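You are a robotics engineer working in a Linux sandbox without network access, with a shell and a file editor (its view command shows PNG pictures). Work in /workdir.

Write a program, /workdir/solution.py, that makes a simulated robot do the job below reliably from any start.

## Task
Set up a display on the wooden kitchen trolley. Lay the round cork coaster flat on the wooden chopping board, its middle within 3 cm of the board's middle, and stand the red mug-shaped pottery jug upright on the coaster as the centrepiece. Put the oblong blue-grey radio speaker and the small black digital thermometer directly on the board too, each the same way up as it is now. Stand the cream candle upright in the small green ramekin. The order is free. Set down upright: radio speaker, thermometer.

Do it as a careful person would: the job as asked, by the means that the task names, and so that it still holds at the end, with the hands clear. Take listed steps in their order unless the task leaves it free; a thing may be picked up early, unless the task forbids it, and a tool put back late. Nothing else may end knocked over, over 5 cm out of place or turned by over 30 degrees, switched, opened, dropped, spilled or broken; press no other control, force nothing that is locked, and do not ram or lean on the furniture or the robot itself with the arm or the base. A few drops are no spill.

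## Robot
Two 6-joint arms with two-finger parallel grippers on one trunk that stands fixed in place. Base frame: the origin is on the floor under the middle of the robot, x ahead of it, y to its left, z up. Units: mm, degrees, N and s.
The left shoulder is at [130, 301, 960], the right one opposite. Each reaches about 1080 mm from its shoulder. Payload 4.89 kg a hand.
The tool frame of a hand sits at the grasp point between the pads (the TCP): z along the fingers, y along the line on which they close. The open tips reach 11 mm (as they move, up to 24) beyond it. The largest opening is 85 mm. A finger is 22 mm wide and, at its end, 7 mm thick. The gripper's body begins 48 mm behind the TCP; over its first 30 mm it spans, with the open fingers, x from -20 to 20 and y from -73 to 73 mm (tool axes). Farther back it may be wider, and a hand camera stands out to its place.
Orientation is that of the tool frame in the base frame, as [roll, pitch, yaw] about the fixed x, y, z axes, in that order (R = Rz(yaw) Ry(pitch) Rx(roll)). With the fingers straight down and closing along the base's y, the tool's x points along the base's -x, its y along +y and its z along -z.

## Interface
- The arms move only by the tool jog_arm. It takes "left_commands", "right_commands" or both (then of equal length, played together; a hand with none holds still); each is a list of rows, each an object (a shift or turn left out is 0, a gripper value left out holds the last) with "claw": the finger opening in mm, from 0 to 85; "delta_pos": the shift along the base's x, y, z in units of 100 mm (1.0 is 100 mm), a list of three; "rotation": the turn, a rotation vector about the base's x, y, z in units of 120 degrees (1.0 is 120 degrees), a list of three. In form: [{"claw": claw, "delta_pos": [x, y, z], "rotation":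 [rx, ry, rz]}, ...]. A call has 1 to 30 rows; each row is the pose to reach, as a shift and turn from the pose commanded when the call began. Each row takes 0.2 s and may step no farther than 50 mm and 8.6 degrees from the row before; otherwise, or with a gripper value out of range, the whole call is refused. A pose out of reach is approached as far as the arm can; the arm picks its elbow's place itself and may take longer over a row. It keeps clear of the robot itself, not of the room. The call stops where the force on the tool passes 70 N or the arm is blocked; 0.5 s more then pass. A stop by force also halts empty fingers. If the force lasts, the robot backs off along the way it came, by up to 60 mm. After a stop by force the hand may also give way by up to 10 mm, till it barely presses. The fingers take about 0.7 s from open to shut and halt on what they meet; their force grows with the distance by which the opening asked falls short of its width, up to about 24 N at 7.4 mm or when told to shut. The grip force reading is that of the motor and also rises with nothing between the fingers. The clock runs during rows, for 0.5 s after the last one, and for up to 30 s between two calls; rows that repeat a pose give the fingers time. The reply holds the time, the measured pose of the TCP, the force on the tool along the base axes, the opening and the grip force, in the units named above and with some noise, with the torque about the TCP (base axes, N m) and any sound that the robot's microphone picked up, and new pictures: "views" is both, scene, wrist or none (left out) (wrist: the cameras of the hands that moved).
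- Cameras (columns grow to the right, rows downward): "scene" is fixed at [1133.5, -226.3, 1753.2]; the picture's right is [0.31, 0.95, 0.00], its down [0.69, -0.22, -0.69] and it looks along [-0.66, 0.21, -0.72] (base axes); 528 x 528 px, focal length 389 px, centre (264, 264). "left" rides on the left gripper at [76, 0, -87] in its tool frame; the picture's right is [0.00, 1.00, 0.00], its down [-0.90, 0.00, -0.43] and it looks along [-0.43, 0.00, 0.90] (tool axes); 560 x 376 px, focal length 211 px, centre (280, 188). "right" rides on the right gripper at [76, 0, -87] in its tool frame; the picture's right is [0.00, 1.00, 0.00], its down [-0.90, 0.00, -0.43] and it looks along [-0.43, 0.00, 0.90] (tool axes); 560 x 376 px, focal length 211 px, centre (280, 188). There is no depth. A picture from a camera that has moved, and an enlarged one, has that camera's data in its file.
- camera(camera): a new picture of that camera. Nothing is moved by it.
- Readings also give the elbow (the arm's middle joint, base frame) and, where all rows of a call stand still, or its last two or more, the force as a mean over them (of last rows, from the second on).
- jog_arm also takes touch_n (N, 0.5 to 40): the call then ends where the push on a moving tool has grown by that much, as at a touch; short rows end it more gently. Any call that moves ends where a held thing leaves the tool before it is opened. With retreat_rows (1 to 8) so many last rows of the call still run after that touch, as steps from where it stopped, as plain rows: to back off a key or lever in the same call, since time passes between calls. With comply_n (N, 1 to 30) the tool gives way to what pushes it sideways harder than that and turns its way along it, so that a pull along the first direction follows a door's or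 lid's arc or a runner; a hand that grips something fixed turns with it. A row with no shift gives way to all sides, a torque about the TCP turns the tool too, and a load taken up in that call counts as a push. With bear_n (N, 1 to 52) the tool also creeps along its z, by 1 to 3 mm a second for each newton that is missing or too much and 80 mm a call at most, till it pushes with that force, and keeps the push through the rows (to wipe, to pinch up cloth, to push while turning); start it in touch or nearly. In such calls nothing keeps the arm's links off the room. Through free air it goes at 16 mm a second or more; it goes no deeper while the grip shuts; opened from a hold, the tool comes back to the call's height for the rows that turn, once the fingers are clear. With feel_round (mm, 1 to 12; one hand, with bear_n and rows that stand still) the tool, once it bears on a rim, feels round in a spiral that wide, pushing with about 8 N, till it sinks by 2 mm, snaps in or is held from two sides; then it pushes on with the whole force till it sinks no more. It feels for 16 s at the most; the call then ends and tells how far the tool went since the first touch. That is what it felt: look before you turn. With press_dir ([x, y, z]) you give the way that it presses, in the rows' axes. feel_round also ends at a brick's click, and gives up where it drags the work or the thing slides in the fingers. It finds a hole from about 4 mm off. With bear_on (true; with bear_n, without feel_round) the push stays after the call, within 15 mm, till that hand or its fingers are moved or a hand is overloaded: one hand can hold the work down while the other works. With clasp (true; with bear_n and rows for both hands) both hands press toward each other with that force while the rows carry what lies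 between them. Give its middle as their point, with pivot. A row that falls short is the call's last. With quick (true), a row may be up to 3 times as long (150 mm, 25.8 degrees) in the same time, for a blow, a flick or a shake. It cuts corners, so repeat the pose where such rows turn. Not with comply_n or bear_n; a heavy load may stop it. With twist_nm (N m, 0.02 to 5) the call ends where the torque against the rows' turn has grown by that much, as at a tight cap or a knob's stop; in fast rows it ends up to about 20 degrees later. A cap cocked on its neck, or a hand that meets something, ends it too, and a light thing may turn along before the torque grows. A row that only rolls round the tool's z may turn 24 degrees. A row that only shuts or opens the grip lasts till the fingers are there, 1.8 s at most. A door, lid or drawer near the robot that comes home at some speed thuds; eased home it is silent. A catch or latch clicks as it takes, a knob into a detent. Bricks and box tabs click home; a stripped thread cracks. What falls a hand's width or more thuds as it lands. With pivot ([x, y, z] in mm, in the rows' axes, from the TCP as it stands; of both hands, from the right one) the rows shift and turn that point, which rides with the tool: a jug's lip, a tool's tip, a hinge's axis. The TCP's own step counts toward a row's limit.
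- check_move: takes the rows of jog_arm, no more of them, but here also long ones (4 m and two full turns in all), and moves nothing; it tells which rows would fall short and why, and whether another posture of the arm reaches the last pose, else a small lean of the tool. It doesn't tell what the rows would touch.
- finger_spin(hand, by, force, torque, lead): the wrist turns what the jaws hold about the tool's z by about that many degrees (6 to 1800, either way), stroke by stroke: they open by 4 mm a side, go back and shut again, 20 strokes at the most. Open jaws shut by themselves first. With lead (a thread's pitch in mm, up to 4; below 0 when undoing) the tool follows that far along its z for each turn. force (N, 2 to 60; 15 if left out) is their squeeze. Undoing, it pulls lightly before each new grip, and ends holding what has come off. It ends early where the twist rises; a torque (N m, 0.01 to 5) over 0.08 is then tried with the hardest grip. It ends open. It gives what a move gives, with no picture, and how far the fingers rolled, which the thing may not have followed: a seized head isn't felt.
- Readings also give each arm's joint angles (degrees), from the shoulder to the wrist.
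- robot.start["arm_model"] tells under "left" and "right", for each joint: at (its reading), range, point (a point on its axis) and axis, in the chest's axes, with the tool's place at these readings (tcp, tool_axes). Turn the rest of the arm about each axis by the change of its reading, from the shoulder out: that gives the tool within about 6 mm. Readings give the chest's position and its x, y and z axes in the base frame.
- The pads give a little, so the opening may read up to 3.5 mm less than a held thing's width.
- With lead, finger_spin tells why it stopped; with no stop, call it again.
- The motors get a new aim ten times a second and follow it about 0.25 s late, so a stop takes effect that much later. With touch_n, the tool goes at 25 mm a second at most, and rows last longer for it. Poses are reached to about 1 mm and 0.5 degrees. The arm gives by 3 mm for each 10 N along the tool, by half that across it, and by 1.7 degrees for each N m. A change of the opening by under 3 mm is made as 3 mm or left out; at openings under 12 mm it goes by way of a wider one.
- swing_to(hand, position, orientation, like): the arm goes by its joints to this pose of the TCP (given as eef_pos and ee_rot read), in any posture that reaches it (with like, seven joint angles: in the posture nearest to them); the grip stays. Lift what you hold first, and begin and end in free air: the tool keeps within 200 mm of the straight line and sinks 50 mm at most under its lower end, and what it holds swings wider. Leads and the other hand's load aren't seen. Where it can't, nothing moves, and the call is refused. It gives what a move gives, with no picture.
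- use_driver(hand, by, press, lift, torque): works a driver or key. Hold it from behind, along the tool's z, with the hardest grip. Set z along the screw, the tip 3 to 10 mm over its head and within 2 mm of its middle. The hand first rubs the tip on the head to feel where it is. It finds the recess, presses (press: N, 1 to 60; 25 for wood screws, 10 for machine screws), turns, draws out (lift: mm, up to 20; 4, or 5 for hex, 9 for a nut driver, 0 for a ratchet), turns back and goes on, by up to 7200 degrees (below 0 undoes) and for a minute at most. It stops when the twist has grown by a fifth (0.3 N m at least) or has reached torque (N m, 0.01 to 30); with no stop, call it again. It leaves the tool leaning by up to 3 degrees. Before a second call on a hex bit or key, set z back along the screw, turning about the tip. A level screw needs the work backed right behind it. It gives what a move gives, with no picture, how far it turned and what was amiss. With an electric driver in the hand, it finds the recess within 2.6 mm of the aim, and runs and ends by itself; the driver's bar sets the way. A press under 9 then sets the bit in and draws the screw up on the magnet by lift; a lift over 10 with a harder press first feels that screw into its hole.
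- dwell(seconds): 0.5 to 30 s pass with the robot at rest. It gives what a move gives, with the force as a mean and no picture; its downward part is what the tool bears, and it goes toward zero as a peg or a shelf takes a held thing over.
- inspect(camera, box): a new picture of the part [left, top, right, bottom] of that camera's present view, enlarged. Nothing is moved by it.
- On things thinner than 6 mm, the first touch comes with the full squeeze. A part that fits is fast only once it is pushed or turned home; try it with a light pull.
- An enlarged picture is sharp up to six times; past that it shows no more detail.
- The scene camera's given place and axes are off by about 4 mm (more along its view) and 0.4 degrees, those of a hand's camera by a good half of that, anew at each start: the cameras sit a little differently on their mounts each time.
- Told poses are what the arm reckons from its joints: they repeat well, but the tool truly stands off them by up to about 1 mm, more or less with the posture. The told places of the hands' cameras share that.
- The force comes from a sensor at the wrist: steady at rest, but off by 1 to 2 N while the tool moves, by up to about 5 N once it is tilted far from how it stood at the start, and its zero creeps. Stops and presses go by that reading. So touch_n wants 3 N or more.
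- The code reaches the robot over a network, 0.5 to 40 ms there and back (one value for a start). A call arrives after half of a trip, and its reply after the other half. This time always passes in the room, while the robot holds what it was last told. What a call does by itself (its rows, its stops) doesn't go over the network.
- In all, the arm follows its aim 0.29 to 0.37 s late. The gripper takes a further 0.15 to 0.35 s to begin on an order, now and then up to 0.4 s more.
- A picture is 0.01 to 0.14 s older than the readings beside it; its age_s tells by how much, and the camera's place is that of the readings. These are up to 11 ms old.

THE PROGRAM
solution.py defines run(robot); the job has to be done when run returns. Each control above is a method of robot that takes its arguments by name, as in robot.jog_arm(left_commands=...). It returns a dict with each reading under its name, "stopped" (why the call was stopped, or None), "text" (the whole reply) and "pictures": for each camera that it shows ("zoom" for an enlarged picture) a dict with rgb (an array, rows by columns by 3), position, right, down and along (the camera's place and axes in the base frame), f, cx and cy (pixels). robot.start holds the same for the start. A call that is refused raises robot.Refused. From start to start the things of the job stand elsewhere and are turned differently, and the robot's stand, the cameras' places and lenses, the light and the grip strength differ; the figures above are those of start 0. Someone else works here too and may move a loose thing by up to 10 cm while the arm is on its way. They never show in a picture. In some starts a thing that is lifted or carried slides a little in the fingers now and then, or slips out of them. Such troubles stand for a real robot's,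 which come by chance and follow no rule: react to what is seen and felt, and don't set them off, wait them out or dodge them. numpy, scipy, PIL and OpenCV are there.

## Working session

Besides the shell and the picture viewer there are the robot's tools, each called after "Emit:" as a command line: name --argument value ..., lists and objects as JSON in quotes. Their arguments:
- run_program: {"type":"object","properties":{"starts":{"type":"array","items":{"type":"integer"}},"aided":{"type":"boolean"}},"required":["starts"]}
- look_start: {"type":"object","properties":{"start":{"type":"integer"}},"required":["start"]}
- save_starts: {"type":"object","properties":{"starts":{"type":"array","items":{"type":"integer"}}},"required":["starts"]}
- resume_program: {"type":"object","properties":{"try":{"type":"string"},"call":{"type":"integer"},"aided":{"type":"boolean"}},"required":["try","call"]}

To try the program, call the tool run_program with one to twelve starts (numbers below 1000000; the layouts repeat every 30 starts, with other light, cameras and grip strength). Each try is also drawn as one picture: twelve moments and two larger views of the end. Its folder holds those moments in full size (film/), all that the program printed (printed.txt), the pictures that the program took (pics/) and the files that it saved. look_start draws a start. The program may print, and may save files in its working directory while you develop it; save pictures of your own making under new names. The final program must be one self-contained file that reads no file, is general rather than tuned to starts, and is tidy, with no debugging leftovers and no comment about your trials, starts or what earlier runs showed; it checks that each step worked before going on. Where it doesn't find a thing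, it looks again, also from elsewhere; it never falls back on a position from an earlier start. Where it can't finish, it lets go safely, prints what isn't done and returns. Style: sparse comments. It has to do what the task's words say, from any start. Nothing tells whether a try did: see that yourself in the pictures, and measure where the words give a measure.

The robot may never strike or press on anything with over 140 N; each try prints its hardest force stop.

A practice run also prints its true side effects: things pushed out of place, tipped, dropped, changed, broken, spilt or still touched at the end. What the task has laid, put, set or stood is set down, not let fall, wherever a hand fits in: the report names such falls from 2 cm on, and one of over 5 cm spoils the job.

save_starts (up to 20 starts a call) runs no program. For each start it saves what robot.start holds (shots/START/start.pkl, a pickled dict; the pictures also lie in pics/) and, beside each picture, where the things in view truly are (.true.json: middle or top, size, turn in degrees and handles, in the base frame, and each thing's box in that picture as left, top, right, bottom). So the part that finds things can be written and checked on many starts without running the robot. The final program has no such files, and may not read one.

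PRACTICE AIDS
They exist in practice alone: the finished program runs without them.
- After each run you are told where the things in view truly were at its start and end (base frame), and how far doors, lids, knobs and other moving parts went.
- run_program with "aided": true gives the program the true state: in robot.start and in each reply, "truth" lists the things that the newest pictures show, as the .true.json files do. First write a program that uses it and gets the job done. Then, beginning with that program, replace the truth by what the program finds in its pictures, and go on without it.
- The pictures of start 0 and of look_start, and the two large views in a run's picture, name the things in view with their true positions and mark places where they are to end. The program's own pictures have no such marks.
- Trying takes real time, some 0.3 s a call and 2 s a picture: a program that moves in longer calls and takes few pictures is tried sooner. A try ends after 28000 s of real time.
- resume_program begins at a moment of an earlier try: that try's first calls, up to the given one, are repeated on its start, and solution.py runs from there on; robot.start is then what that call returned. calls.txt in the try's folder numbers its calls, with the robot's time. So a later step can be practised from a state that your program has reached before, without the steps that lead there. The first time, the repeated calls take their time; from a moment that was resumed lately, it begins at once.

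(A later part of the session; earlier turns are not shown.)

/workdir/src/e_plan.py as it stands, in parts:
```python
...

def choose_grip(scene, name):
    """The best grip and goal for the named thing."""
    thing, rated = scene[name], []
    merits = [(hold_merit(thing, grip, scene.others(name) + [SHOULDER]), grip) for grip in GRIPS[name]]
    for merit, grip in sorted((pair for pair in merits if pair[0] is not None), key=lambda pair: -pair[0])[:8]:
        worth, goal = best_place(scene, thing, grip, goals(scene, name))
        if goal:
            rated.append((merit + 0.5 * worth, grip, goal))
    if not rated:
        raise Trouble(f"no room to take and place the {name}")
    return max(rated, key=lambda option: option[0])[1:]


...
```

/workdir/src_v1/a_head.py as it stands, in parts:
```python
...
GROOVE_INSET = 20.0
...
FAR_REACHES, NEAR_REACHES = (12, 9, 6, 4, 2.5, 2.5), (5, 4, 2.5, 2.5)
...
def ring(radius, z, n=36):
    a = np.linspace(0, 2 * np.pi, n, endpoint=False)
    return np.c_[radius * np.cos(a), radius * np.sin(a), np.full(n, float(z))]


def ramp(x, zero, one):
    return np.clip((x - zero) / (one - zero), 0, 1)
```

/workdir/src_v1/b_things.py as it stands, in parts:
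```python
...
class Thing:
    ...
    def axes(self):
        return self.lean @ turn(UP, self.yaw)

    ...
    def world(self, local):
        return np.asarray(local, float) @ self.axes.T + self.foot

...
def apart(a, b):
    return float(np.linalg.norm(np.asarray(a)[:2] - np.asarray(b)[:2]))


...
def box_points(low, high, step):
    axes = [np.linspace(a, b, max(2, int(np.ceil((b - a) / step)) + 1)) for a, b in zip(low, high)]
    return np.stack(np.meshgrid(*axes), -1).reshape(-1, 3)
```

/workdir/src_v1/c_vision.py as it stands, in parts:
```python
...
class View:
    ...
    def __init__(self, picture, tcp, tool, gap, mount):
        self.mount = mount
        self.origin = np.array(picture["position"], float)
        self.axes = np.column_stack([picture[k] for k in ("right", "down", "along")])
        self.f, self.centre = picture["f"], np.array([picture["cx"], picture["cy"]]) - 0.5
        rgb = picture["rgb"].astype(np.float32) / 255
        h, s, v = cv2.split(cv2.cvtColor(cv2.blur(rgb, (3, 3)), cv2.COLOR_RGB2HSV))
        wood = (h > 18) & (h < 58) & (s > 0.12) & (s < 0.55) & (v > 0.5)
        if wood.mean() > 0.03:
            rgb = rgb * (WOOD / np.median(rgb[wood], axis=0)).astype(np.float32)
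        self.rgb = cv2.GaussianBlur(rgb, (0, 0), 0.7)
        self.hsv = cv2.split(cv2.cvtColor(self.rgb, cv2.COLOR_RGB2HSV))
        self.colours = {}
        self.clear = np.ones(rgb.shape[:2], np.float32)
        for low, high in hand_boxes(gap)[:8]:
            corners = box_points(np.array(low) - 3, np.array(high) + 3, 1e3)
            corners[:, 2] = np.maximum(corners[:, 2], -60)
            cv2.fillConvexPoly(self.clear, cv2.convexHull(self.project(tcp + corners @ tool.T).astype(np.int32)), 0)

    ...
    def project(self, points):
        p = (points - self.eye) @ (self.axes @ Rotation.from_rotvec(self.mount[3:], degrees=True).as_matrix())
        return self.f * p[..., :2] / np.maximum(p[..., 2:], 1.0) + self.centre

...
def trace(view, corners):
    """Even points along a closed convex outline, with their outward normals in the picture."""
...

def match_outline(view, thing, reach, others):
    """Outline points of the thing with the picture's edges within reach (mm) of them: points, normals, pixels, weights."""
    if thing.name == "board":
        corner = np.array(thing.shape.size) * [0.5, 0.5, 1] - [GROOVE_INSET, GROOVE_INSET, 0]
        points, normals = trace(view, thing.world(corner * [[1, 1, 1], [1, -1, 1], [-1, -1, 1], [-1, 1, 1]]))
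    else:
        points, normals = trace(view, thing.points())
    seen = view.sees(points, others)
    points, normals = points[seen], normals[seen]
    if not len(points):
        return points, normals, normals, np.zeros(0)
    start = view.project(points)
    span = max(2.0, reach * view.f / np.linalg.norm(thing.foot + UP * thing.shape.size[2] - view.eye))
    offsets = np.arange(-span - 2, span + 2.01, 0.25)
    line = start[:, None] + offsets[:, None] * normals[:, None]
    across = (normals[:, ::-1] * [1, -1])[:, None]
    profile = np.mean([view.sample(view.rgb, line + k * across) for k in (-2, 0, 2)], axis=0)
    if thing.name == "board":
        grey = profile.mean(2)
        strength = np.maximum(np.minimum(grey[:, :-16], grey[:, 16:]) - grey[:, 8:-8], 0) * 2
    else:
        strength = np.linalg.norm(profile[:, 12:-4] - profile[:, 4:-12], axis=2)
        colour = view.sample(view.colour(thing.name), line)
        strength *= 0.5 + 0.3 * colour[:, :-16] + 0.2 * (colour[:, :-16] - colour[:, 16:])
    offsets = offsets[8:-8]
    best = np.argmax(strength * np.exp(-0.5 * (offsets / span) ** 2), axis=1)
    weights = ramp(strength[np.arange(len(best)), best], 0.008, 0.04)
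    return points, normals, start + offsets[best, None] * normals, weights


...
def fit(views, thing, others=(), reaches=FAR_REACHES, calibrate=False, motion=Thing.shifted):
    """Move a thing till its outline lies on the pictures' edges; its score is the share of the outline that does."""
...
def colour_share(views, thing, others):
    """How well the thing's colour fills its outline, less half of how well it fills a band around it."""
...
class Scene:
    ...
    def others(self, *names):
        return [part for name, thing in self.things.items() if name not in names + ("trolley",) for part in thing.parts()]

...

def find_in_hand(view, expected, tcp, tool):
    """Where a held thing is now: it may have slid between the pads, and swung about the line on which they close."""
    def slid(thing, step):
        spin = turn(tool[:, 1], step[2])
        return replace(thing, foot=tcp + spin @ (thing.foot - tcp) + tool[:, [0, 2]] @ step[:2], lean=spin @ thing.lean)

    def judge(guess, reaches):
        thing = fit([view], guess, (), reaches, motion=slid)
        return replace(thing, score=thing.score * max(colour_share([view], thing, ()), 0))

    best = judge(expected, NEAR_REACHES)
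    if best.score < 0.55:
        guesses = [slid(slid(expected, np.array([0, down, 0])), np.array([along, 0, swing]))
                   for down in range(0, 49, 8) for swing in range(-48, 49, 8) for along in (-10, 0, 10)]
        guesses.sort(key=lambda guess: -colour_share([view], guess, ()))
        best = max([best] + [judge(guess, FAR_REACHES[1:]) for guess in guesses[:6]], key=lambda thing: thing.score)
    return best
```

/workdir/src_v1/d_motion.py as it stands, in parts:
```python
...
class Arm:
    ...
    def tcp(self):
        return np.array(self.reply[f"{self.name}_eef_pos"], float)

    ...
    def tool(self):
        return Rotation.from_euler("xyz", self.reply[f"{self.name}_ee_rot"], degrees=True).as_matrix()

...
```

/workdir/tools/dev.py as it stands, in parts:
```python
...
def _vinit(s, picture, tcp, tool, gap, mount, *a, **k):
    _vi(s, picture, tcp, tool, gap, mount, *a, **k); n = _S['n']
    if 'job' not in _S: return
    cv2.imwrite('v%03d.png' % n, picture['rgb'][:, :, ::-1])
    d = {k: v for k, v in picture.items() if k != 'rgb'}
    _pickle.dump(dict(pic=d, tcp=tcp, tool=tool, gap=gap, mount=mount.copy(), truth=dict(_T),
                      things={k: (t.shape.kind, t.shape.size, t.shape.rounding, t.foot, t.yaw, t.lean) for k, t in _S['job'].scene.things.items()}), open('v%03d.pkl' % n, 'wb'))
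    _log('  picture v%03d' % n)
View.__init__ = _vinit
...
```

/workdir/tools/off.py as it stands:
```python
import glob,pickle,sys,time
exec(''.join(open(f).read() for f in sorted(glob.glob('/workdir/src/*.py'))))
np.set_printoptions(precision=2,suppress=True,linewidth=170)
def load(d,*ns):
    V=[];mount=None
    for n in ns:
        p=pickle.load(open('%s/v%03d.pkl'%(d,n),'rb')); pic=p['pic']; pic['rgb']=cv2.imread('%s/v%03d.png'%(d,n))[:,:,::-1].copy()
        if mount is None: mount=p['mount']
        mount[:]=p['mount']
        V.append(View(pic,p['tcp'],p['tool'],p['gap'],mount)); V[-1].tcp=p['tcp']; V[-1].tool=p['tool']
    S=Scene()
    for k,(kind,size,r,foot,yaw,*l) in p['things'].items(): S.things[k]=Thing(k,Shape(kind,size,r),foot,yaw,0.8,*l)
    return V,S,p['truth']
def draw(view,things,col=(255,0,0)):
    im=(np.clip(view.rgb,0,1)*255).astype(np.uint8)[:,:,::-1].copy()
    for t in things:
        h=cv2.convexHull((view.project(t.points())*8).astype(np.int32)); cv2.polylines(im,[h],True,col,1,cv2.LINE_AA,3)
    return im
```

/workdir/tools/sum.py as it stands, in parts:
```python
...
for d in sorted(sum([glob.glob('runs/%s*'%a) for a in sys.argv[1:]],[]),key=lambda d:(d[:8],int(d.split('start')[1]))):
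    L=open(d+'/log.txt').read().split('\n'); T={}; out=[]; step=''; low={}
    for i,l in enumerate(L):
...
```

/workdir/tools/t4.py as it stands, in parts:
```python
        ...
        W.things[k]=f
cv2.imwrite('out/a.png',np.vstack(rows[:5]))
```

```bash
cd /workdir && python3 - <<'E'
p='src/c_vision.py'; s=open(p).read()
i=s.index('def find_in_hand')
s=s[:i].rstrip()+'\n'
s=s.replace('''def match_outline(view, thing, reach, others):
    """Outline points of the thing with the picture's edges within reach (mm) of them: points, normals, pixels, weights."""
    if thing.name == "board":
        corner = np.array(thing.shape.size) * [0.5, 0.5, 1] - [GROOVE_INSET, GROOVE_INSET, 0]
        points, normals = trace(view, thing.world(corner * [[1, 1, 1], [1, -1, 1], [-1, -1, 1], [-1, 1, 1]]))
    else:
        points, normals = trace(view, thing.points())
''','''def match_outline(view, thing, reach, others, corners=None):
    """Outline points of the thing with the picture's edges within reach (mm) of them: points, normals, pixels, weights."""
    if thing.name == "board":
        corner = np.array(thing.shape.size) * [0.5, 0.5, 1] - [GROOVE_INSET, GROOVE_INSET, 0]
        corners = thing.world(corner * [[1, 1, 1], [1, -1, 1], [-1, -1, 1], [-1, 1, 1]])
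    points, normals = trace(view, thing.points() if corners is None else corners)
''')
s=s.replace("self.mount = mount\n        self.origin","self.mount, self.tcp, self.tool = mount, tcp, tool\n        self.origin")
open(p,'w').write(s)
E
cat > tools/t5.py <<'E'
exec(open('/workdir/tools/off.py').read())
import re
def slid(points, slides):
    """Points of the tool frame after slides along its x and z and swings about its y."""
    s=np.atleast_2d(slides)[:,None]; c,n=np.cos(np.radians(s[...,2])),np.sin(np.radians(s[...,2]))
    x,z=points[:,0]+s[...,0],points[:,2]+s[...,1]
    return np.stack([c*x+n*z,0*x+points[:,1],c*z-n*x],-1)
class Imprint:
    def __init__(self,view,thing):
        curves=[thing.points()]
        if thing.shape.kind=='disc': curves.append(thing.world(ring(thing.shape.size[0]/2,thing.shape.size[2])))
        points,normals,pixels,weights=(np.concatenate(a) for a in zip(*(match_outline(view,thing,4,(),c) for c in curves)))
        depth=(points-view.eye)@view.axes[:,2:]
        points=points+(pixels-view.project(points))@view.axes[:,:2].T*depth/view.f
        self.points=(points-view.tcp)@view.tool
        self.bins=np.round(np.arctan2(normals[:,1],normals[:,0])/np.pi*12).astype(int)%12
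        self.weights=weights*(0.3+normals[:,1]**2); self.weights/=self.weights.sum()
    def maps(self,view):
        gx,gy=(cv2.Sobel(view.rgb,cv2.CV_32F,*d,scale=0.125) for d in ((1,0),(0,1)))
        field=(gx*gx-gy*gy).sum(2)+2j*(gx*gy).sum(2)
        field/=np.abs(field)+EPS**2
        return [(ramp((field*np.exp(-2j*np.pi*k/12)).real,0.2,1)*view.clear).astype(np.float32) for k in range(12)]
    def track(self,view,last):
        maps=self.maps(view)
        best=last
        for spread,low,high,step in ((5,(-20,-4,-45),(20,44,45),2.5),(1,(-3,-3,-3),(3,3,3),0.75)):
            M=np.array([np.pad(cv2.GaussianBlur(cv2.dilate(m,np.ones((spread,spread))),(0,0),0.5+spread/4),1) for m in maps])
            slides=best+box_points(low,high,step); slides=np.vstack([last,slides])
            u=np.round(view.project(view.tcp+slid(self.points,slides)@view.tool.T)).astype(int)+1
            u=np.clip(u,0,[M.shape[2]-1,M.shape[1]-1])
            fits=M[self.bins,u[...,1],u[...,0]]@self.weights
            k=np.argmax(fits-np.abs(slides-last)@PRIOR); best=slides[k]
        return best,fits[k],fits[0]
EPS=0.012; PRIOR=np.array([0.008,0.003,0.004])
exec(' '.join(sys.argv[2:]))
def centre(name,tr,v):
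    return (np.array(tr[name]['centre'],float)-v.tcp)@v.tool
for d in sorted(glob.glob('/workdir/runs/014_start'+sys.argv[1])):
    L=open(d+'/log.txt').read().split('\n'); ref=None; name=None
    for l in L:
        w=l.split()
        if 'REF' in l: name=w[-1]; ref=None
        if 'skip' in l or 'choose_grip' in l or '  grip' in l: name=None
        if 'CASE' in l: sw=-float(w[-1])
        if 'picture v' in l and name:
            (v,),S,tr=load(d,int(w[-1][1:]))
            if ref is None:
                t=S[name]; a=v.tool[:,1]; t=replace(t,foot=t.foot-a*(a@(t.foot-v.tcp)))
                ref=Imprint(v,t); c0=centre(name,tr,v); print(d[-6:],name,len(ref.points),'ref',ref.track(v,np.zeros(3))); continue
            t0=time.time(); s,f,f0=ref.track(v,np.zeros(3)); c=centre(name,tr,v)
            e=slid(c0[None],s)[0,0]-c
            bad=np.linalg.norm(e[[0,2]])>4 or abs(s[2]-sw)>6
            print('   %s true %-16s sw %4.0f | est %-22s fit %.2f/%.2f err %s %s'%(w[-1],np.round((c-c0)[[0,2]]),sw,s.round(1),f,f0,e[[0,2]].round(),'BAD'*int(bad)))
E
python3 tools/t5.py 5
```

```text
start5 candle 85 ref (array([-3.  ,  4.7 ,  1.75]), np.float64(0.7466338091578322), np.float64(0.6207837849461361))
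   v028 true [ 0. -0.]        sw   -0 | est [0. 3. 3.]             fit 0.66/0.61 err [1. 3.] 
   v030 true [0. 0.]          sw   -0 | est [-3.2  3.9  1.5]       fit 0.65/0.45 err [-3.  4.] BAD
   v038 true [-0.  4.]        sw   -0 | est [ 1.5  0.  -0.8]       fit 0.58/0.40 err [ 2. -4.] BAD
   v040 true [-1.  3.]        sw   -0 | est [0.  3.2 0. ]          fit 0.51/0.29 err [ 1. -0.] 
   v048 true [-3.  6.]        sw   -4 | est [-5.8 11.9 -1.5]       fit 0.70/0.15 err [-3.  6.] BAD
   v050 true [-3.  6.]        sw   -4 | est [-5.  11.1 -1.8]       fit 0.64/0.12 err [-3.  5.] BAD
   v058 true [ 0. 12.]        sw    0 | est [-4.2 17.6  2.5]       fit 0.69/0.23 err [-3.  6.] BAD
   v060 true [ 0. 12.]        sw    0 | est [-4.2 17.6  1.8]       fit 0.70/0.27 err [-3.  6.] BAD
   v068 true [-0. 22.]        sw    0 | est [0.  3.2 1. ]          fit 0.36/0.25 err [  1. -19.] BAD
   v070 true [-0. 22.]        sw    0 | est [-1.5 26.3  0. ]       fit 0.57/0.18 err [-1.  4.] BAD
   v078 true [-16.  18.]      sw  -15 | est [-10.8  28.7 -12.5]    fit 0.69/0.06 err [-5.  8.] BAD
   v080 true [-17.  17.]      sw  -15 | est [  9.   24.2 -24. ]    fit 0.60/0.06 err [7. 7.] BAD
   v088 true [24. 11.]        sw   28 | est [ 5.5 20.8 27.8]       fit 0.61/0.09 err [-0.  2.] 
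   v090 true [24. 10.]        sw   28 | est [ 4.  20.8 29.2]       fit 0.53/0.10 err [-1.  4.] 
   v098 true [-6. 31.]        sw   -6 | est [-6.5 39.  -3.2]       fit 0.66/0.27 err [-4.  8.] BAD
   v100 true [-7. 30.]        sw   -6 | est [-0.8  1.5  0. ]       fit 0.46/0.24 err [  6. -29.] BAD
start5 thermometer 66 ref (array([0., 0., 0.]), np.float64(0.9065918477063521), np.float64(0.9065918477063521))
   v119 true [-0. -0.]        sw    0 | est [-0.8  0.8  0.8]       fit 0.85/0.79 err [-0.  1.] 
   v121 true [ 0. -1.]        sw    0 | est [0.  0.  0.8]          fit 0.93/0.88 err [0. 1.] 
   v129 true [-0.  4.]        sw   -0 | est [ 0.2  4.7 -0.2]       fit 0.88/0.20 err [0. 1.] 
   v131 true [0. 3.]          sw   -0 | est [0.  4.8 0. ]          fit 0.90/0.18 err [-0.  1.] 
   v139 true [-5.  3.]        sw   -4 | est [ 0.8  0.8 -6.5]       fit 0.86/0.36 err [ 3. -3.] BAD
   v141 true [-4.  3.]        sw   -4 | est [ 0.   2.3 -5.8]       fit 0.91/0.25 err [ 2. -1.] 
   v149 true [-1. 12.]        sw   -0 | est [ 0.  11.9 -0.8]       fit 0.87/0.18 err [ 1. -0.] 
   v151 true [-1. 12.]        sw   -0 | est [ 0.  12.  -0.8]       fit 0.93/0.20 err [0. 0.] 
   v159 true [-2. 16.]        sw   -0 | est [ 0.8 15.2 -2.2]       fit 0.85/0.12 err [ 1. -1.] 
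   v161 true [-2. 16.]        sw   -0 | est [-0.8 16.7  0. ]       fit 0.94/0.20 err [1. 1.] 
   v169 true [-16.  13.]      sw  -15 | est [ -0.8   7.8 -18.2]    fit 0.87/0.07 err [ 7. -7.] BAD
   v171 true [-16.  14.]      sw  -15 | est [ -0.8   9.5 -18.2]    fit 0.85/0.15 err [ 6. -6.] BAD
   v179 true [23. 10.]        sw   28 | est [ 0.  19.1 35.2]       fit 0.92/0.06 err [-1.  3.] BAD
   v181 true [24.  9.]        sw   28 | est [ 0.  19.2 35.8]       fit 0.91/0.02 err [-1.  3.] BAD
   v189 true [-4. 16.]        sw   -6 | est [ 0. 16. -5.]          fit 0.88/0.16 err [ 1. -0.] 
   v191 true [-4. 16.]        sw   -6 | est [-0.8 19.8 -5.8]       fit 0.87/0.13 err [-1.  3.] 
start5 speaker 51 ref (array([0., 0., 0.]), np.float64(0.8778315548668644), np.float64(0.8778315548668644))
   v210 true [-0.  1.]        sw   -0 | est [0.  0.8 0. ]          fit 0.86/0.85 err [0. 0.] 
   v212 true [1. 1.]          sw   -0 | est [0.8 0.6 0.5]          fit 0.86/0.75 err [0. 0.] 
   v220 true [1. 5.]          sw   -0 | est [ 0.   3.2 -1.5]       fit 0.87/0.54 err [-1. -1.] 
   v222 true [1. 4.]          sw   -0 | est [ 0.8  1.4 -3.5]       fit 0.87/0.66 err [-0. -3.] 
   v230 true [-2.  6.]        sw   -4 | est [-1.8  0.6 -9.2]       fit 0.84/0.06 err [-0. -5.] BAD
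   v232 true [-1.  5.]        sw   -4 | est [-0.8  5.  -5. ]       fit 0.83/0.08 err [0. 0.] 
   v240 true [ 1. 12.]        sw   -0 | est [ 0.8  9.6 -3. ]       fit 0.86/0.10 err [-0. -2.] 
   v242 true [ 1. 12.]        sw   -0 | est [ 1.5  6.2 -6.5]       fit 0.77/0.49 err [-0. -6.] BAD
   v250 true [ 1. 22.]        sw    0 | est [ 0.8 22.2  0. ]       fit 0.82/0.07 err [-0.  0.] 
   v252 true [ 1. 22.]        sw    0 | est [ 1.8 19.8 -2. ]       fit 0.86/0.13 err [-0. -2.] 
   v260 true [-11.  19.]      sw  -15 | est [ -5.8  22.4 -14.2]    fit 0.88/0.04 err [-0.  2.] 
   v262 true [-10.  19.]      sw  -15 | est [ -6.8  24.  -10.5]    fit 0.81/0.22 err [-1.  3.] 
   v270 true [16. 11.]        sw   28 | est [ 6.8 -7.   7.8]       fit 0.20/0.03 err [-10. -19.] BAD
   v272 true [16. 11.]        sw   28 | est [ 1.8  0.2 -0.2]       fit 0.14/0.03 err [-14. -11.] BAD
   v280 true [-2. 30.]        sw   -6 | est [ 0.  31.2 -5. ]       fit 0.88/0.11 err [-1.  1.] 
   v282 true [-2. 30.]        sw   -6 | est [ 0.8 32.2 -4.8]       fit 0.83/0.09 err [-0.  2.] 
start5 jug 88 ref (array([-0.75,  1.55,  0.75]), np.float64(0.8293255609542225), np.float64(0.6360291015543718))
   v301 true [0. 0.]          sw   -0 | est [0.  1.5 0.8]          fit 0.80/0.57 err [-0.  1.] 
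   v303 true [ 0. -0.]        sw   -0 | est [-0.8  2.3  0.8]       fit 0.78/0.52 err [-0.  2.] 
   v311 true [2. 3.]          sw    0 | est [1.5 3.4 0. ]          fit 0.82/0.12 err [-0. -0.] 
   v313 true [2. 3.]          sw    0 | est [0.8 4.1 0. ]          fit 0.79/0.14 err [-1.  1.] 
   v321 true [-4.  6.]        sw   -4 | est [-1.5  4.7 -4. ]       fit 0.81/0.14 err [ 1. -0.] 
   v323 true [-5.  6.]        sw   -4 | est [-2.5  5.6 -3.2]       fit 0.78/0.05 err [0. 0.] 
   v331 true [-0. 12.]        sw    0 | est [-0.8 13.6  0.8]       fit 0.80/0.12 err [-0.  1.] 
   v333 true [ 0. 12.]        sw    0 | est [ 0.  12.   0.8]       fit 0.80/0.15 err [ 0. -1.] 
   v341 true [-1. 22.]        sw    0 | est [-0.8 21.6  0. ]       fit 0.80/0.11 err [-0.  0.] 
   v343 true [-1. 21.]        sw    0 | est [-0.8 21.6  0. ]       fit 0.79/0.13 err [-0.  0.] 
   v351 true [-17.  22.]      sw  -15 | est [ 5.   6.5 -0.8]       fit 0.66/0.08 err [ 22. -15.] BAD
   v353 true [-17.  23.]      sw  -15 | est [ -5.5  20.6 -14.2]    fit 0.68/0.03 err [ 0. -0.] 
   v361 true [24.  2.]        sw   28 | est [ 5.2 18.3 28.2]       fit 0.66/0.02 err [-2.  1.] 
   v363 true [23.  2.]        sw   28 | est [ 6.  18.3 28.2]       fit 0.75/0.07 err [-1.  1.] 
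   v371 true [-7. 32.]        sw   -6 | est [-0.8 28.  -3.5]       fit 0.75/0.15 err [ 3. -3.] BAD
   v373 true [-7. 32.]        sw   -6 | est [-2.2 31.1 -5.8]       fit 0.75/0.07 err [-0.  1.] 
```

```bash
cd /workdir && python3 - <<'E'
s=open('tools/t5.py').read()
a=s.index("class Imprint:"); b=s.index("EPS=0.012")
s=s[:a]+'''def ridges(view):
    gx,gy=(cv2.Sobel(view.rgb,cv2.CV_32F,*d,scale=0.125) for d in ((1,0),(0,1)))
    field=(gx*gx-gy*gy).sum(2)+2j*(gx*gy).sum(2)
    power=np.abs(field).astype(np.float32)
    field/=np.maximum(power,0)*0+cv2.dilate(power,np.ones((NM,NM)))+EPS**2
    return np.array([ramp((field*np.exp(-2j*np.pi*k/12)).real,LO,HI)*view.clear for k in range(12)],np.float32)
def lookup(maps,bins,pixels):
    u=np.clip(np.round(pixels).astype(int),0,[maps.shape[2]-1,maps.shape[1]-1])
    return maps[bins,u[...,1],u[...,0]]
class Imprint:
    def __init__(self,view,thing):
        curves=[thing.points()]
        if thing.shape.kind=='disc': curves.append(thing.world(ring(thing.shape.size[0]/2,thing.shape.size[2])))
        points,normals=(np.vstack(a) for a in zip(*(trace(view,c) for c in curves)))
        self.bins=np.round(np.arctan2(normals[:,1],normals[:,0])/np.pi*12).astype(int)%12
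        offsets=np.arange(-REACH,REACH+.1,0.2)[:,None]
        line=points+offsets[...,None]*(normals@view.axes[:,:2].T)
        maps=np.array([cv2.GaussianBlur(m,(0,0),0.8) for m in ridges(view)])
        strength=lookup(maps,self.bins,view.project(line))*np.exp(-0.5*(offsets/REACH)**2)
        self.points=(line[strength.argmax(0),np.arange(len(points))]-view.tcp)@view.tool
        self.weights=strength.max(0)*(W0+normals[:,1]**2); k=self.weights>0.05
        self.points,self.bins,self.weights=self.points[k],self.bins[k],self.weights[k]
        self.weights/=self.weights.sum()
    def track(self,view,last):
        maps=ridges(view)
        def rate(slides,spread):
            M=np.array([cv2.GaussianBlur(cv2.dilate(m,np.ones((spread,spread))),(0,0),0.5+spread/4) for m in maps])
            fits=lookup(M,self.bins,view.project(view.tcp+slid(self.points,slides)@view.tool.T))@self.weights
            return fits,np.argsort(np.abs(slides-last)@PRIOR-fits)
        slides=last+box_points((-20,-5,-45),(20,45,45),2.5); fits,order=rate(slides,5)
        slides=(np.vstack([last,slides[order[:K]]])[:,None]+box_points((-1.5,)*3,(1.5,)*3,0.75)).reshape(-1,3); fits,order=rate(slides,FS)
        return slides[order[0]],fits[order[0]],fits[62]
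NM=5;LO=.2;HI=.7;REACH=4;W0=.3;K=40;FS=2;V=0
'''+s[b:]
s=s.replace("print(d[-6:],name,len(ref.points),'ref',ref.track(v,np.zeros(3)));","V and print(d[-6:],name,len(ref.points),'ref',ref.track(v,np.zeros(3)));")
s=s.replace("            print('   %s true","            E.setdefault(name,[]).append((np.linalg.norm(e[[0,2]]),abs(s[2]-sw)))\n            if V or np.linalg.norm(e[[0,2]])>6 or abs(s[2]-sw)>8: print(d[-1],name[:4],'   %s true")
s=s.replace("def centre(","E={}\ndef centre(")+"\nfor k,v in E.items(): v=np.array(v); print(k,len(v),'med',np.median(v,0),'90%',np.percentile(v,90,axis=0))\n"
open('tools/t5.py','w').write(s)
E
time python3 tools/t5.py '*'
```

```text
1 cand    v082 true [-17.  16.]      sw  -15 | est [ 0.8 16.   0. ]       fit 0.49/0.23 err [18.  0.] BAD
1 cand    v092 true [26. 11.]        sw   28 | est [-1.  -1.5  5. ]       fit 0.36/0.11 err [-25. -12.] BAD
1 cand    v102 true [-5. 30.]        sw   -6 | est [-3.2  1.8  0. ]       fit 0.47/0.32 err [  2. -28.] BAD
3 cand    v078 true [-16.  17.]      sw  -15 | est [ 1.8 18.2  9.2]       fit 0.49/0.09 err [23.  0.] BAD
3 cand    v080 true [-16.  19.]      sw  -15 | est [-0.8 11.8 10. ]       fit 0.42/0.17 err [21. -7.] BAD
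3 cand    v088 true [26.  8.]        sw   28 | est [3.5 3.2 3.5]          fit 0.37/0.28 err [-21.  -5.] BAD
3 cand    v090 true [27.  8.]        sw   28 | est [1.8 5.8 5. ]          fit 0.35/0.16 err [-22.  -3.] BAD
5 cand    v078 true [-16.  18.]      sw  -15 | est [-0.8 11.8 -6.5]       fit 0.39/0.04 err [12. -6.] BAD
5 cand    v080 true [-17.  17.]      sw  -15 | est [ 1.8 20.   8.2]       fit 0.42/0.06 err [24.  2.] BAD
5 cand    v088 true [24. 11.]        sw   28 | est [0. 5. 0.]             fit 0.40/0.18 err [-24.  -6.] BAD
5 cand    v090 true [24. 10.]        sw   28 | est [ 0.  -2.5 -5. ]       fit 0.38/0.16 err [-26. -12.] BAD
5 cand    v100 true [-7. 30.]        sw   -6 | est [ 0.  -1.8 -2.5]       fit 0.34/0.19 err [  6. -32.] BAD
5 spea    v270 true [16. 11.]        sw   28 | est [ 2.5 -0.8  0. ]       fit 0.09/0.05 err [-13. -12.] BAD
5 spea    v272 true [16. 11.]        sw   28 | est [ 3.2  4.  -5.8]       fit 0.25/0.05 err [-13.  -7.] BAD
5 jug    v351 true [-17.  22.]      sw  -15 | est [ 4.2  5.8 -2.5]       fit 0.56/0.06 err [ 20. -16.] BAD
5 jug    v353 true [-17.  23.]      sw  -15 | est [ 1.   9.2 -5.8]       fit 0.57/0.03 err [ 15. -12.] BAD
5 jug    v363 true [23.  2.]        sw   28 | est [ 1.8 19.  26.5]       fit 0.66/0.16 err [-5.  4.] BAD
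5 jug    v373 true [-7. 32.]        sw   -6 | est [ 0.  25.8 -4. ]       fit 0.59/0.08 err [ 4. -5.] BAD
candle 47 med [1.94 0.75] 90% [24.45 23.57]
thermometer 28 med [1.22 1.4 ] 90% [2.77 3.83]
jug 21 med [2.34 0.2 ] 90% [6.63 3.9 ]
speaker 22 med [1.37 1.2 ] 90% [3.3  4.84]
real	0m17.773s
user	0m29.:00s
sys	0m2.320s
```

```bash
cd /workdir && for o in "PRIOR=PRIOR*0.4" "PRIOR=PRIOR*0.4;EPS=0.006" "PRIOR=PRIOR*0.4;EPS=0.006;NM=3" "PRIOR=PRIOR*0.4;EPS=0.006;FS=3" "PRIOR=PRIOR*0.4;EPS=0.004;NM=7;FS=3" "PRIOR=PRIOR*0.4;EPS=0.006;FS=3;W0=1"; do echo "$o"; python3 tools/t5.py '*' "$o" | awk '/med/{print "  ",$0;next}{n[$2]++}END{for(k in n)printf "%s %d ",k,n[k]; print ""}'; done
cat > tools/t6.py <<'E'
src=open('/workdir/tools/t5.py').read(); exec(src[:src.index("E={}")].replace("exec(' '.join(sys.argv[2:]))",""))
ims=[]
for d,name,r,n in (('5','candle',26,78),('3','candle',26,88),('5','jug',299,351)):
    d='runs/014_start'+d; (v,),S,tr=load(d,r); t=S[name]; a=v.tool[:,1]; t=replace(t,foot=t.foot-a*(a@(t.foot-v.tcp))); ref=Imprint(v,t)
    im=draw(v,[t])
    for u,w in zip(v.project(v.tcp+ref.points@v.tool.T),ref.weights): cv2.circle(im,tuple(np.round(u).astype(int)),max(1,int(w*120)),(0,0,255),-1)
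    (w,),_,_=load(d,n); m=(ridges(w).max(0)*255).astype(np.uint8)
    ims.append(np.hstack([im,draw(w,[]),cv2.cvtColor(m,cv2.COLOR_GRAY2BGR)]))
cv2.imwrite('out/a.png',np.vstack(ims))
E
python3 tools/t6.py
```

```text
PRIOR=PRIOR*0.4
   candle 47 med [2.44 0.85] 90% [22.8  11.34]
   thermometer 28 med [1.69 0.78] 90% [7.96 4.43]
   jug 21 med [1.97 0.2 ] 90% [4.45 0.9 ]
   speaker 22 med [1.37 1.2 ] 90% [3.3  4.84]
cand 9 spea 2 jug 1 ther 4 
PRIOR=PRIOR*0.4;EPS=0.006
   candle 47 med [3.05 0.8 ] 90% [22.51 18.83]
   thermometer 28 med [1.62 0.92] 90% [16.9   3.41]
   jug 21 med [1.86 0.2 ] 90% [3.31 1.  ]
   speaker 22 med [2.3  2.12] 90% [6.83 6.67]
cand 9 spea 4 jug 1 ther 8 
PRIOR=PRIOR*0.4;EPS=0.006;NM=3
   candle 47 med [3.67 1.2 ] 90% [17.25  5.41]
   thermometer 28 med [2.28 1.4 ] 90% [22.12  3.93]
   jug 21 med [1.86 0.2 ] 90% [10.13  3.15]
   speaker 22 med [2.37 3.3 ] 90% [15.3  14.22]
cand 15 spea 4 jug 3 ther 8 
PRIOR=PRIOR*0.4;EPS=0.006;FS=3
   candle 47 med [3.49 0.75] 90% [21.82 11.34]
   thermometer 28 med [1.42 1.42] 90% [17.18  4.15]
   jug 21 med [1.66 0.2 ] 90% [3.83 2.4 ]
   speaker 22 med [2.31 2.25] 90% [6.09 6.51]
cand 11 spea 3 jug 2 ther 6 
PRIOR=PRIOR*0.4;EPS=0.004;NM=7;FS=3
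   candle 47 med [2.75 0.9 ] 90% [23.06 22.15]
   thermometer 28 med [1.36 1.35] 90% [10.17  4.72]
   jug 21 med [2.3 0.4] 90% [6.58 2.3 ]
   speaker 22 med [2.67 2.18] 90% [6.23 6.96]
cand 13 spea 3 jug 4 ther 4 
PRIOR=PRIOR*0.4;EPS=0.006;FS=3;W0=1
   candle 47 med [2.87 0.75] 90% [21.82 10.95]
   thermometer 28 med [1.45 1.4 ] 90% [13.92  4.8 ]
   jug 21 med [1.81 0.2 ] 90% [3.83 2.4 ]
   speaker 22 med [1.74 1.63] 90% [7.6  7.34]
cand 9 spea 3 jug 2 ther 4 
```

View /workdir/out/a.png

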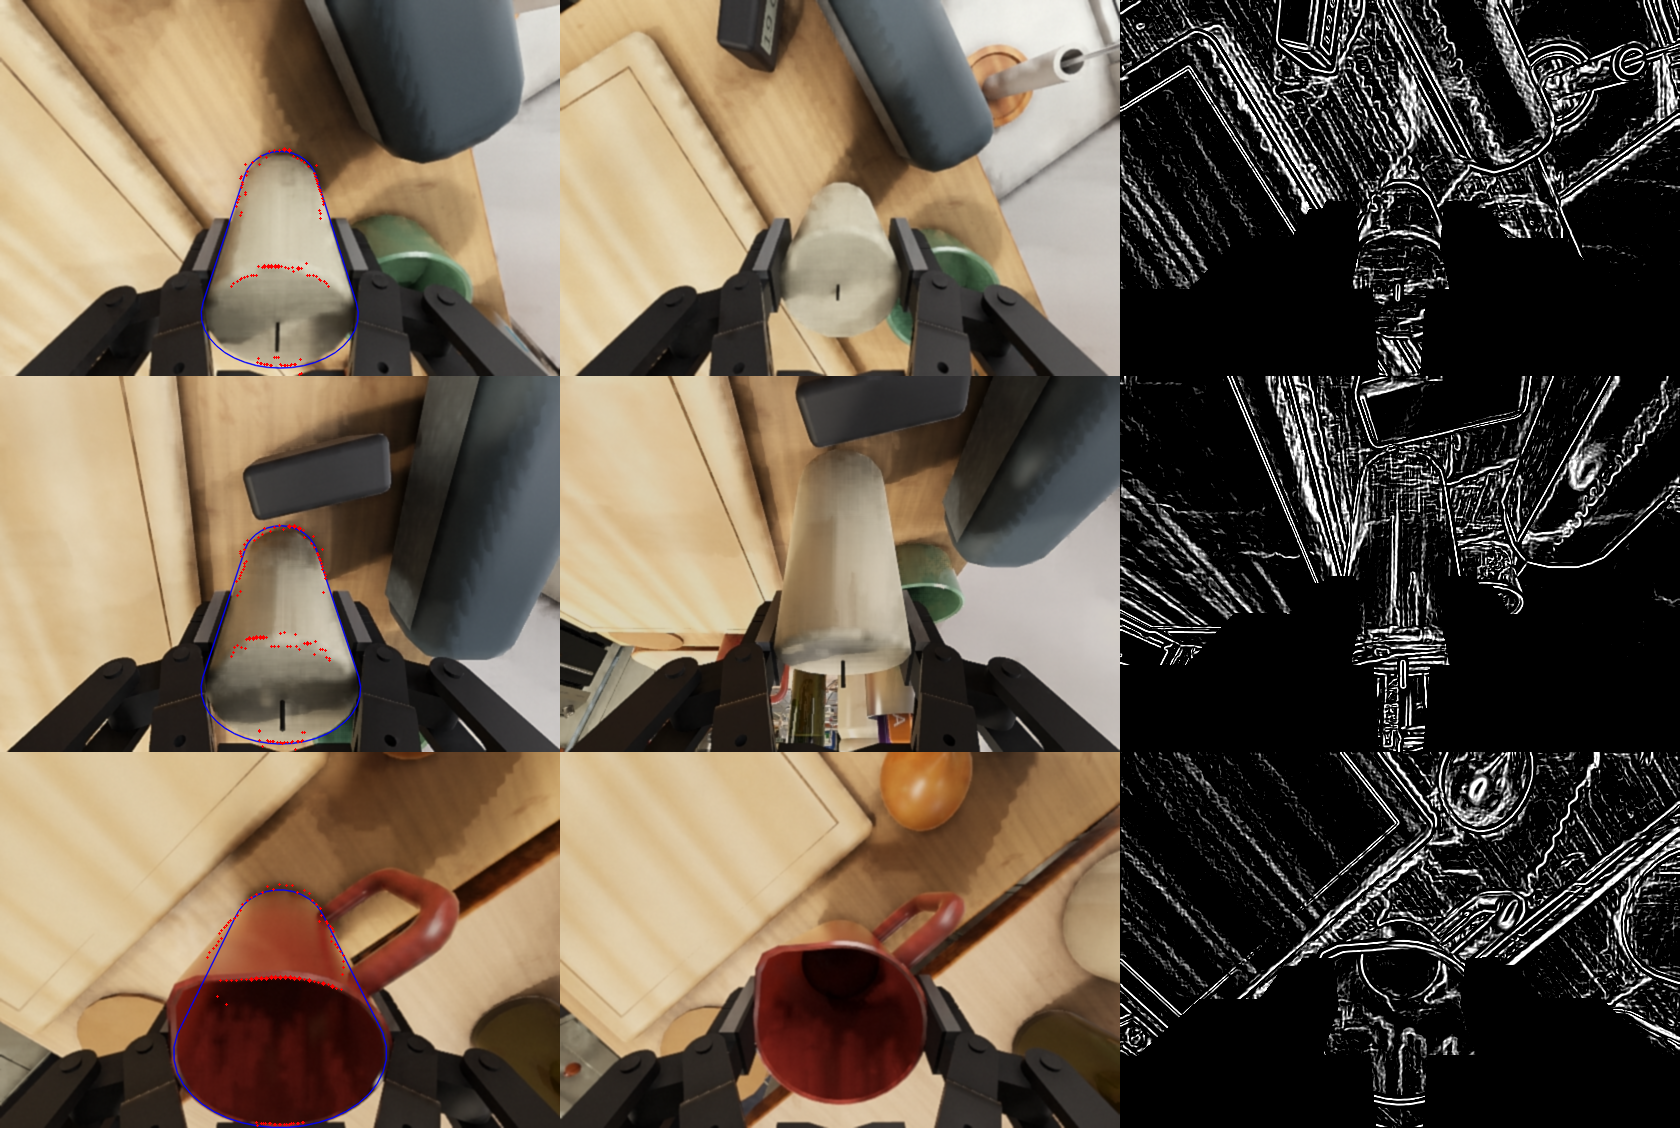

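```bash
cd /workdir && python3 - <<'E'
p='src/c_vision.py'; s=open(p).read()
s=s.replace('''            corners[:, 2] = np.maximum(corners[:, 2], -60)
''','''            corners[:, 1] = np.sign(high[1]) * np.maximum(np.abs(corners[:, 1]), 0.4 * gap)
            corners[:, 2] = np.maximum(corners[:, 2], -60)
''')
open(p,'w').write(s)
s=open('tools/t5.py').read()
s=s.replace("    gx,gy=(cv2.Sobel(view.rgb,","    image=np.log(view.rgb+0.15); image=cv2.GaussianBlur(image-LUM*image.mean(2,keepdims=True),(0,0),BL)\n    gx,gy=(cv2.Sobel(image,")
s=s.replace("NM=5;","LUM=0.8;BL=0.8;NM=5;").replace("EPS=0.012; PRIOR=np.array([0.008,0.003,0.004])","EPS=0.005; PRIOR=np.array([0.005,0.002,0.0025])")
open('tools/t5.py','w').write(s)
E
for o in "LUM=0;EPS=0.015" "LUM=0.7" "LUM=0.85" "LUM=0.85;EPS=0.008" "LUM=0.85;EPS=0.003;BL=1.3" "LUM=0.85;NM=9;FS=3" ; do echo "$o"; python3 tools/t5.py '*' "$o" | awk '/med/{print "  ",$0;next}{n[$2]++}END{for(k in n)printf "%s %d ",k,n[k]; print ""}'; done
```

```text
LUM=0;EPS=0.015
   candle 47 med [1.97 0.8 ] 90% [21.7   8.79]
   thermometer 28 med [1.83 1.5 ] 90% [4.13 5.29]
   jug 21 med [2.13 0.85] 90% [4.35 2.4 ]
   speaker 22 med [1.06 1.3 ] 90% [6.39 6.07]
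cand 10 spea 4 jug 1 ther 2 
LUM=0.7
   candle 47 med [1.13 0.9 ] 90% [4.55 2.02]
   thermometer 28 med [2.  1.4] 90% [24.09  8.22]
   jug 21 med [0.86 0.2 ] 90% [4.5  1.95]
   speaker 22 med [1.28 0.88] 90% [4.03 5.07]
cand 4 spea 2 jug 2 ther 4 
LUM=0.85
   candle 47 med [0.9  0.65] 90% [3.95 2.03]
   thermometer 28 med [1.7  1.45] 90% [4.04 2.7 ]
   jug 21 med [0.68 0.2 ] 90% [3.44 1.2 ]
   speaker 22 med [1.16 0.9 ] 90% [3.7  3.21]
cand 4 spea 2 jug 2 ther 2 
LUM=0.85;EPS=0.008
   candle 47 med [1.07 0.55] 90% [4.54 2.03]
   thermometer 28 med [1.64 1.45] 90% [3.95 2.7 ]
   jug 21 med [0.68 0.2 ] 90% [3.44 1.2 ]
   speaker 22 med [1.04 0.88] 90% [3.7  3.21]
cand 4 spea 2 jug 2 
LUM=0.85;EPS=0.003;BL=1.3
   candle 47 med [1.03 0.65] 90% [3.95 2.12]
   thermometer 28 med [1.79 1.45] 90% [4.59 4.39]
   jug 21 med [0.65 0.2 ] 90% [5.56 1.2 ]
   speaker 22 med [1.04 0.87] 90% [3.7  2.77]
cand 4 spea 2 jug 2 ther 2 
LUM=0.85;NM=9;FS=3
   candle 47 med [0.96 0.55] 90% [22.37  5.82]
   thermometer 28 med [1.29 1.4 ] 90% [3.6 2.7]
   jug 21 med [0.68 0.2 ] 90% [2.16 0.75]
   speaker 22 med [1.11 0.95] 90% [3.09 2.95]
cand 9 spea 2 jug 1 ther 1 
```

```bash
cd /workdir && python3 tools/t5.py '*' "LUM=0.85;EPS=0.008" | grep -v med; echo;  python3 tools/t5.py '*' "LUM=0.85;EPS=0.008;PRIOR=np.array([.005,.001,.0015]);NM=7;FS=3" | cut -c1-120; python3 tools/t5.py '*' "LUM=0.85;EPS=0.008;V=1" | grep -E "true \[ ?-?[0-2]\. +-?[0-2]\.\]" | cut -c1-110
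```

```text
1 cand    v070 true [-0. 22.]        sw   -0 | est [-1.  -0.8  3.5]       fit 0.57/0.32 err [  0. -23.] BAD
1 cand    v082 true [-17.  16.]      sw  -15 | est [ -2.5   3.2 -17.5]    fit 0.48/0.37 err [  7. -15.] BAD
1 cand    v102 true [-5. 30.]        sw   -6 | est [-5.8  2.5  2.5]       fit 0.53/0.41 err [  1. -27.] BAD
5 cand    v088 true [24. 11.]        sw   28 | est [-0.8 -1.5 26.5]       fit 0.47/0.08 err [-16. -14.] BAD
5 spea    v270 true [16. 11.]        sw   28 | est [ 6.8 -6.5  9. ]       fit 0.17/0.07 err [-10. -19.] BAD
5 spea    v272 true [16. 11.]        sw   28 | est [ 1.5 -0.8  0.8]       fit 0.21/0.06 err [-15. -12.] BAD
5 jug    v361 true [24.  2.]        sw   28 | est [ 0.  20.8 25.8]       fit 0.65/0.15 err [-7.  7.] BAD
5 jug    v363 true [23.  2.]        sw   28 | est [ 0.  20.  26.5]       fit 0.67/0.18 err [-6.  6.] BAD

3 cand    v088 true [26.  8.]        sw   28 | est [-0.8 16.8 36.5]       fit 0.53/0.21 err [-5.  3.] BAD
5 cand    v088 true [24. 11.]        sw   28 | est [ 0.  -2.5 31. ]       fit 0.49/0.11 err [-15. -16.] BAD
5 spea    v270 true [16. 11.]        sw   28 | est [ 7.5 -5.8  8.5]       fit 0.21/0.08 err [ -9. -18.] BAD
5 spea    v272 true [16. 11.]        sw   28 | est [ 2.5  3.2 -2.5]       fit 0.24/0.07 err [-14.  -8.] BAD
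5 jug    v353 true [-17.  23.]      sw  -15 | est [ -8.2  28.2 -23.5]    fit 0.75/0.19 err [-12.   5.] BAD
5 jug    v363 true [23.  2.]        sw   28 | est [ 0.8 20.8 25.8]       fit 0.71/0.26 err [-6.  7.] BAD
candle 47 med [1.1 0.2] 90% [3.09 1.1 ]
thermometer 28 med [1.46 1.4 ] 90% [3.32 2.78]
jug 21 med [0.65 0.2 ] 90% [3.93 1.95]
speaker 22 med [1.12 0.95] 90% [3.02 3.03]
1 cand    v028 true [-1.  0.]        sw    0 | est [-0.8  0.   0. ]       fit 0.73/0.63 err [-0. -0.] 
1 cand    v030 true [ 0. -1.]        sw    0 | est [-0.8  0.   0. ]       fit 0.70/0.64 err [-1.  1.] 
1 ther    v121 true [ 0. -1.]        sw   -0 | est [-1.8  1.   1.5]       fit 0.90/0.76 err [-2.  2.] 
1 jug    v143 true [-0.  0.]        sw   -0 | est [0. 0. 0.]             fit 0.81/0.81 err [ 0. -0.] 
1 jug    v145 true [ 1. -0.]        sw   -0 | est [0.8 0.  0. ]          fit 0.74/0.69 err [0. 0.] 
3 cand    v028 true [0. 0.]          sw   -0 | est [0. 0. 0.]             fit 0.72/0.72 err [-0. -0.] 
3 cand    v030 true [ 0. -0.]        sw   -0 | est [0. 0. 0.]             fit 0.65/0.65 err [-0.  0.] 
3 ther    v116 true [-0. -1.]        sw    0 | est [ 0.   0.8 -1. ]       fit 0.78/0.67 err [-0.  1.] 
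3 ther    v118 true [-1. -0.]        sw    0 | est [ 0.  1. -1.]          fit 0.75/0.61 err [0. 1.] 
3 jug    v223 true [-0.  0.]        sw   -0 | est [ 0.  -0.8  0. ]       fit 0.81/0.53 err [ 0. -1.] 
3 jug    v225 true [-0.  0.]        sw   -0 | est [ 0.   0.  -2.5]       fit 0.74/0.33 err [-1.  0.] 
5 cand    v028 true [ 0. -0.]        sw   -0 | est [-1.5  0.8  0. ]       fit 0.74/0.73 err [-2.  1.] 
5 cand    v030 true [0. 0.]          sw   -0 | est [-0.8  0.   0. ]       fit 0.62/0.56 err [-1. -0.] 
5 ther    v119 true [-0. -0.]        sw    0 | est [ 0.   0.  -0.8]       fit 0.81/0.80 err [-0.  0.] 
5 ther    v121 true [ 0. -1.]        sw    0 | est [-1.5  1.5  0. ]       fit 0.87/0.80 err [-2.  2.] 
5 spea    v210 true [-0.  1.]        sw   -0 | est [0.  0.8 1. ]          fit 0.80/0.73 err [0. 0.] 
5 spea    v212 true [1. 1.]          sw   -0 | est [0.8 0.8 0. ]          fit 0.79/0.67 err [0. 0.] 
5 jug    v301 true [0. 0.]          sw   -0 | est [0. 0. 0.]             fit 0.84/0.84 err [-0. -0.] 
5 jug    v303 true [ 0. -0.]        sw   -0 | est [0. 0. 0.]             fit 0.80/0.80 err [-0.  0.] 
```

```bash
cd /workdir
cat > tools/t7.py <<'E'
exec(open('/workdir/tools/off.py').read())
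for d in sorted(glob.glob('runs/01[34]_*')):
    name=None; seen=set()
    for l in open(d+'/log.txt'):
        w=l.split()
        if '> reach_for' in l: name=w[4]
        if '  grip Grip' in l and '014' in d: name={'50':'candle','69':'jug','55':'speaker'}.get(l.split('width=')[1][:2],'thermometer')
        if 'picture v' in l and name:
            (v,),S,tr=load(d,int(w[-1][1:])); t=S[name]
            if v.tcp[2]<t.top and apart(v.tcp,t.foot)<5 and name not in seen:
                seen.add(name); o=S.others(name); f=fit([v],t,o,NEAR_REACHES); c=colour_share([v],f,o)
                neg=[]
                for s in ([40,0,0],[-40,0,0],[0,40,0],[0,-40,0]):
                    g=fit([v],replace(t,foot=t.foot+v.tool@s),o,NEAR_REACHES); neg.append('%.2f*%.2f'%(g.score,colour_share([v],g,o)))
                print(d[5:],name[:5],'%.2f*%.2f'%(f.score,c),'%.1f'%apart(f.foot,t.foot),'|',*neg)
E
python3 tools/t7.py
```

```text
013_start2 candl 0.77*0.49 2.0 | 0.36*0.08 0.27*0.09 0.29*0.37 0.31*-0.06
013_start2 therm 0.98*0.83 0.1 | 0.53*0.13 0.68*0.65 0.48*0.50 0.00*0.00
013_start2 speak 0.88*0.65 0.6 | 0.81*0.81 0.43*0.26 0.33*0.18 0.24*0.05
013_start2 jug 0.74*0.80 0.6 | 0.38*0.35 0.24*0.45 0.22*0.56 0.39*0.44
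013_start4 candl 0.76*0.27 3.1 | 0.36*0.02 0.40*0.21 0.44*0.04 0.26*0.01
013_start4 therm 0.99*0.93 0.7 | 0.00*0.00 0.54*0.26 0.00*0.00 0.00*0.00
013_start4 jug 0.69*0.70 1.5 | 0.28*0.13 0.24*0.41 0.17*0.44 0.09*0.32
013_start7 candl 0.69*0.36 2.7 | 0.31*0.06 0.39*0.32 0.34*-0.04 0.26*0.02
013_start7 therm 0.97*0.89 0.5 | 0.47*0.44 0.50*0.47 0.00*0.00 0.18*0.00
013_start7 speak 0.87*0.55 0.7 | 0.79*0.64 0.48*0.12 0.34*0.14 0.16*0.04
013_start7 jug 0.66*0.54 0.5 | 0.45*0.33 0.21*0.12 0.39*0.35 0.28*0.36
013_start8 candl 0.77*0.25 2.3 | 0.39*-0.04 0.30*0.16 0.34*-0.02 0.20*0.19
013_start8 therm 0.99*0.91 0.4 | 0.43*-0.15 0.21*0.41 0.45*0.17 0.51*0.25
013_start8 jug 0.70*0.75 0.6 | 0.38*0.32 0.22*0.31 0.27*0.44 0.41*0.49
014_start1 candl 0.78*0.50 0.9 | 0.28*0.04 0.23*0.25 0.33*0.16 0.30*-0.04
014_start1 therm 0.99*0.98 0.3 | 0.23*-0.10 0.49*0.30 0.40*0.37 0.34*0.57
014_start1 jug 0.69*0.90 1.0 | 0.32*0.26 0.27*0.45 0.30*0.47 0.24*0.42
014_start3 candl 0.80*0.41 2.1 | 0.48*-0.05 0.25*0.15 0.35*0.41 0.23*-0.03
014_start3 therm 0.92*0.93 0.6 | 0.40*-0.12 0.27*0.18 0.30*0.61 0.42*0.28
014_start3 speak 0.97*0.61 0.8 | 0.80*0.72 0.58*0.42 0.27*0.12 0.20*-0.08
014_start3 jug 0.79*0.87 1.1 | 0.40*0.41 0.25*0.47 0.38*0.43 0.36*0.40
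014_start5 candl 0.77*0.67 2.3 | 0.35*0.09 0.44*0.43 0.33*0.13 0.40*-0.07
014_start5 therm 0.99*0.84 0.5 | 0.31*-0.11 0.50*0.50 0.40*0.40 0.29*0.19
014_start5 speak 0.98*0.68 0.4 | 0.82*0.84 0.54*0.37 0.34*0.21 0.29*0.03
014_start5 jug 0.76*0.88 0.9 | 0.33*0.28 0.18*0.50 0.24*0.49 0.37*0.40
```

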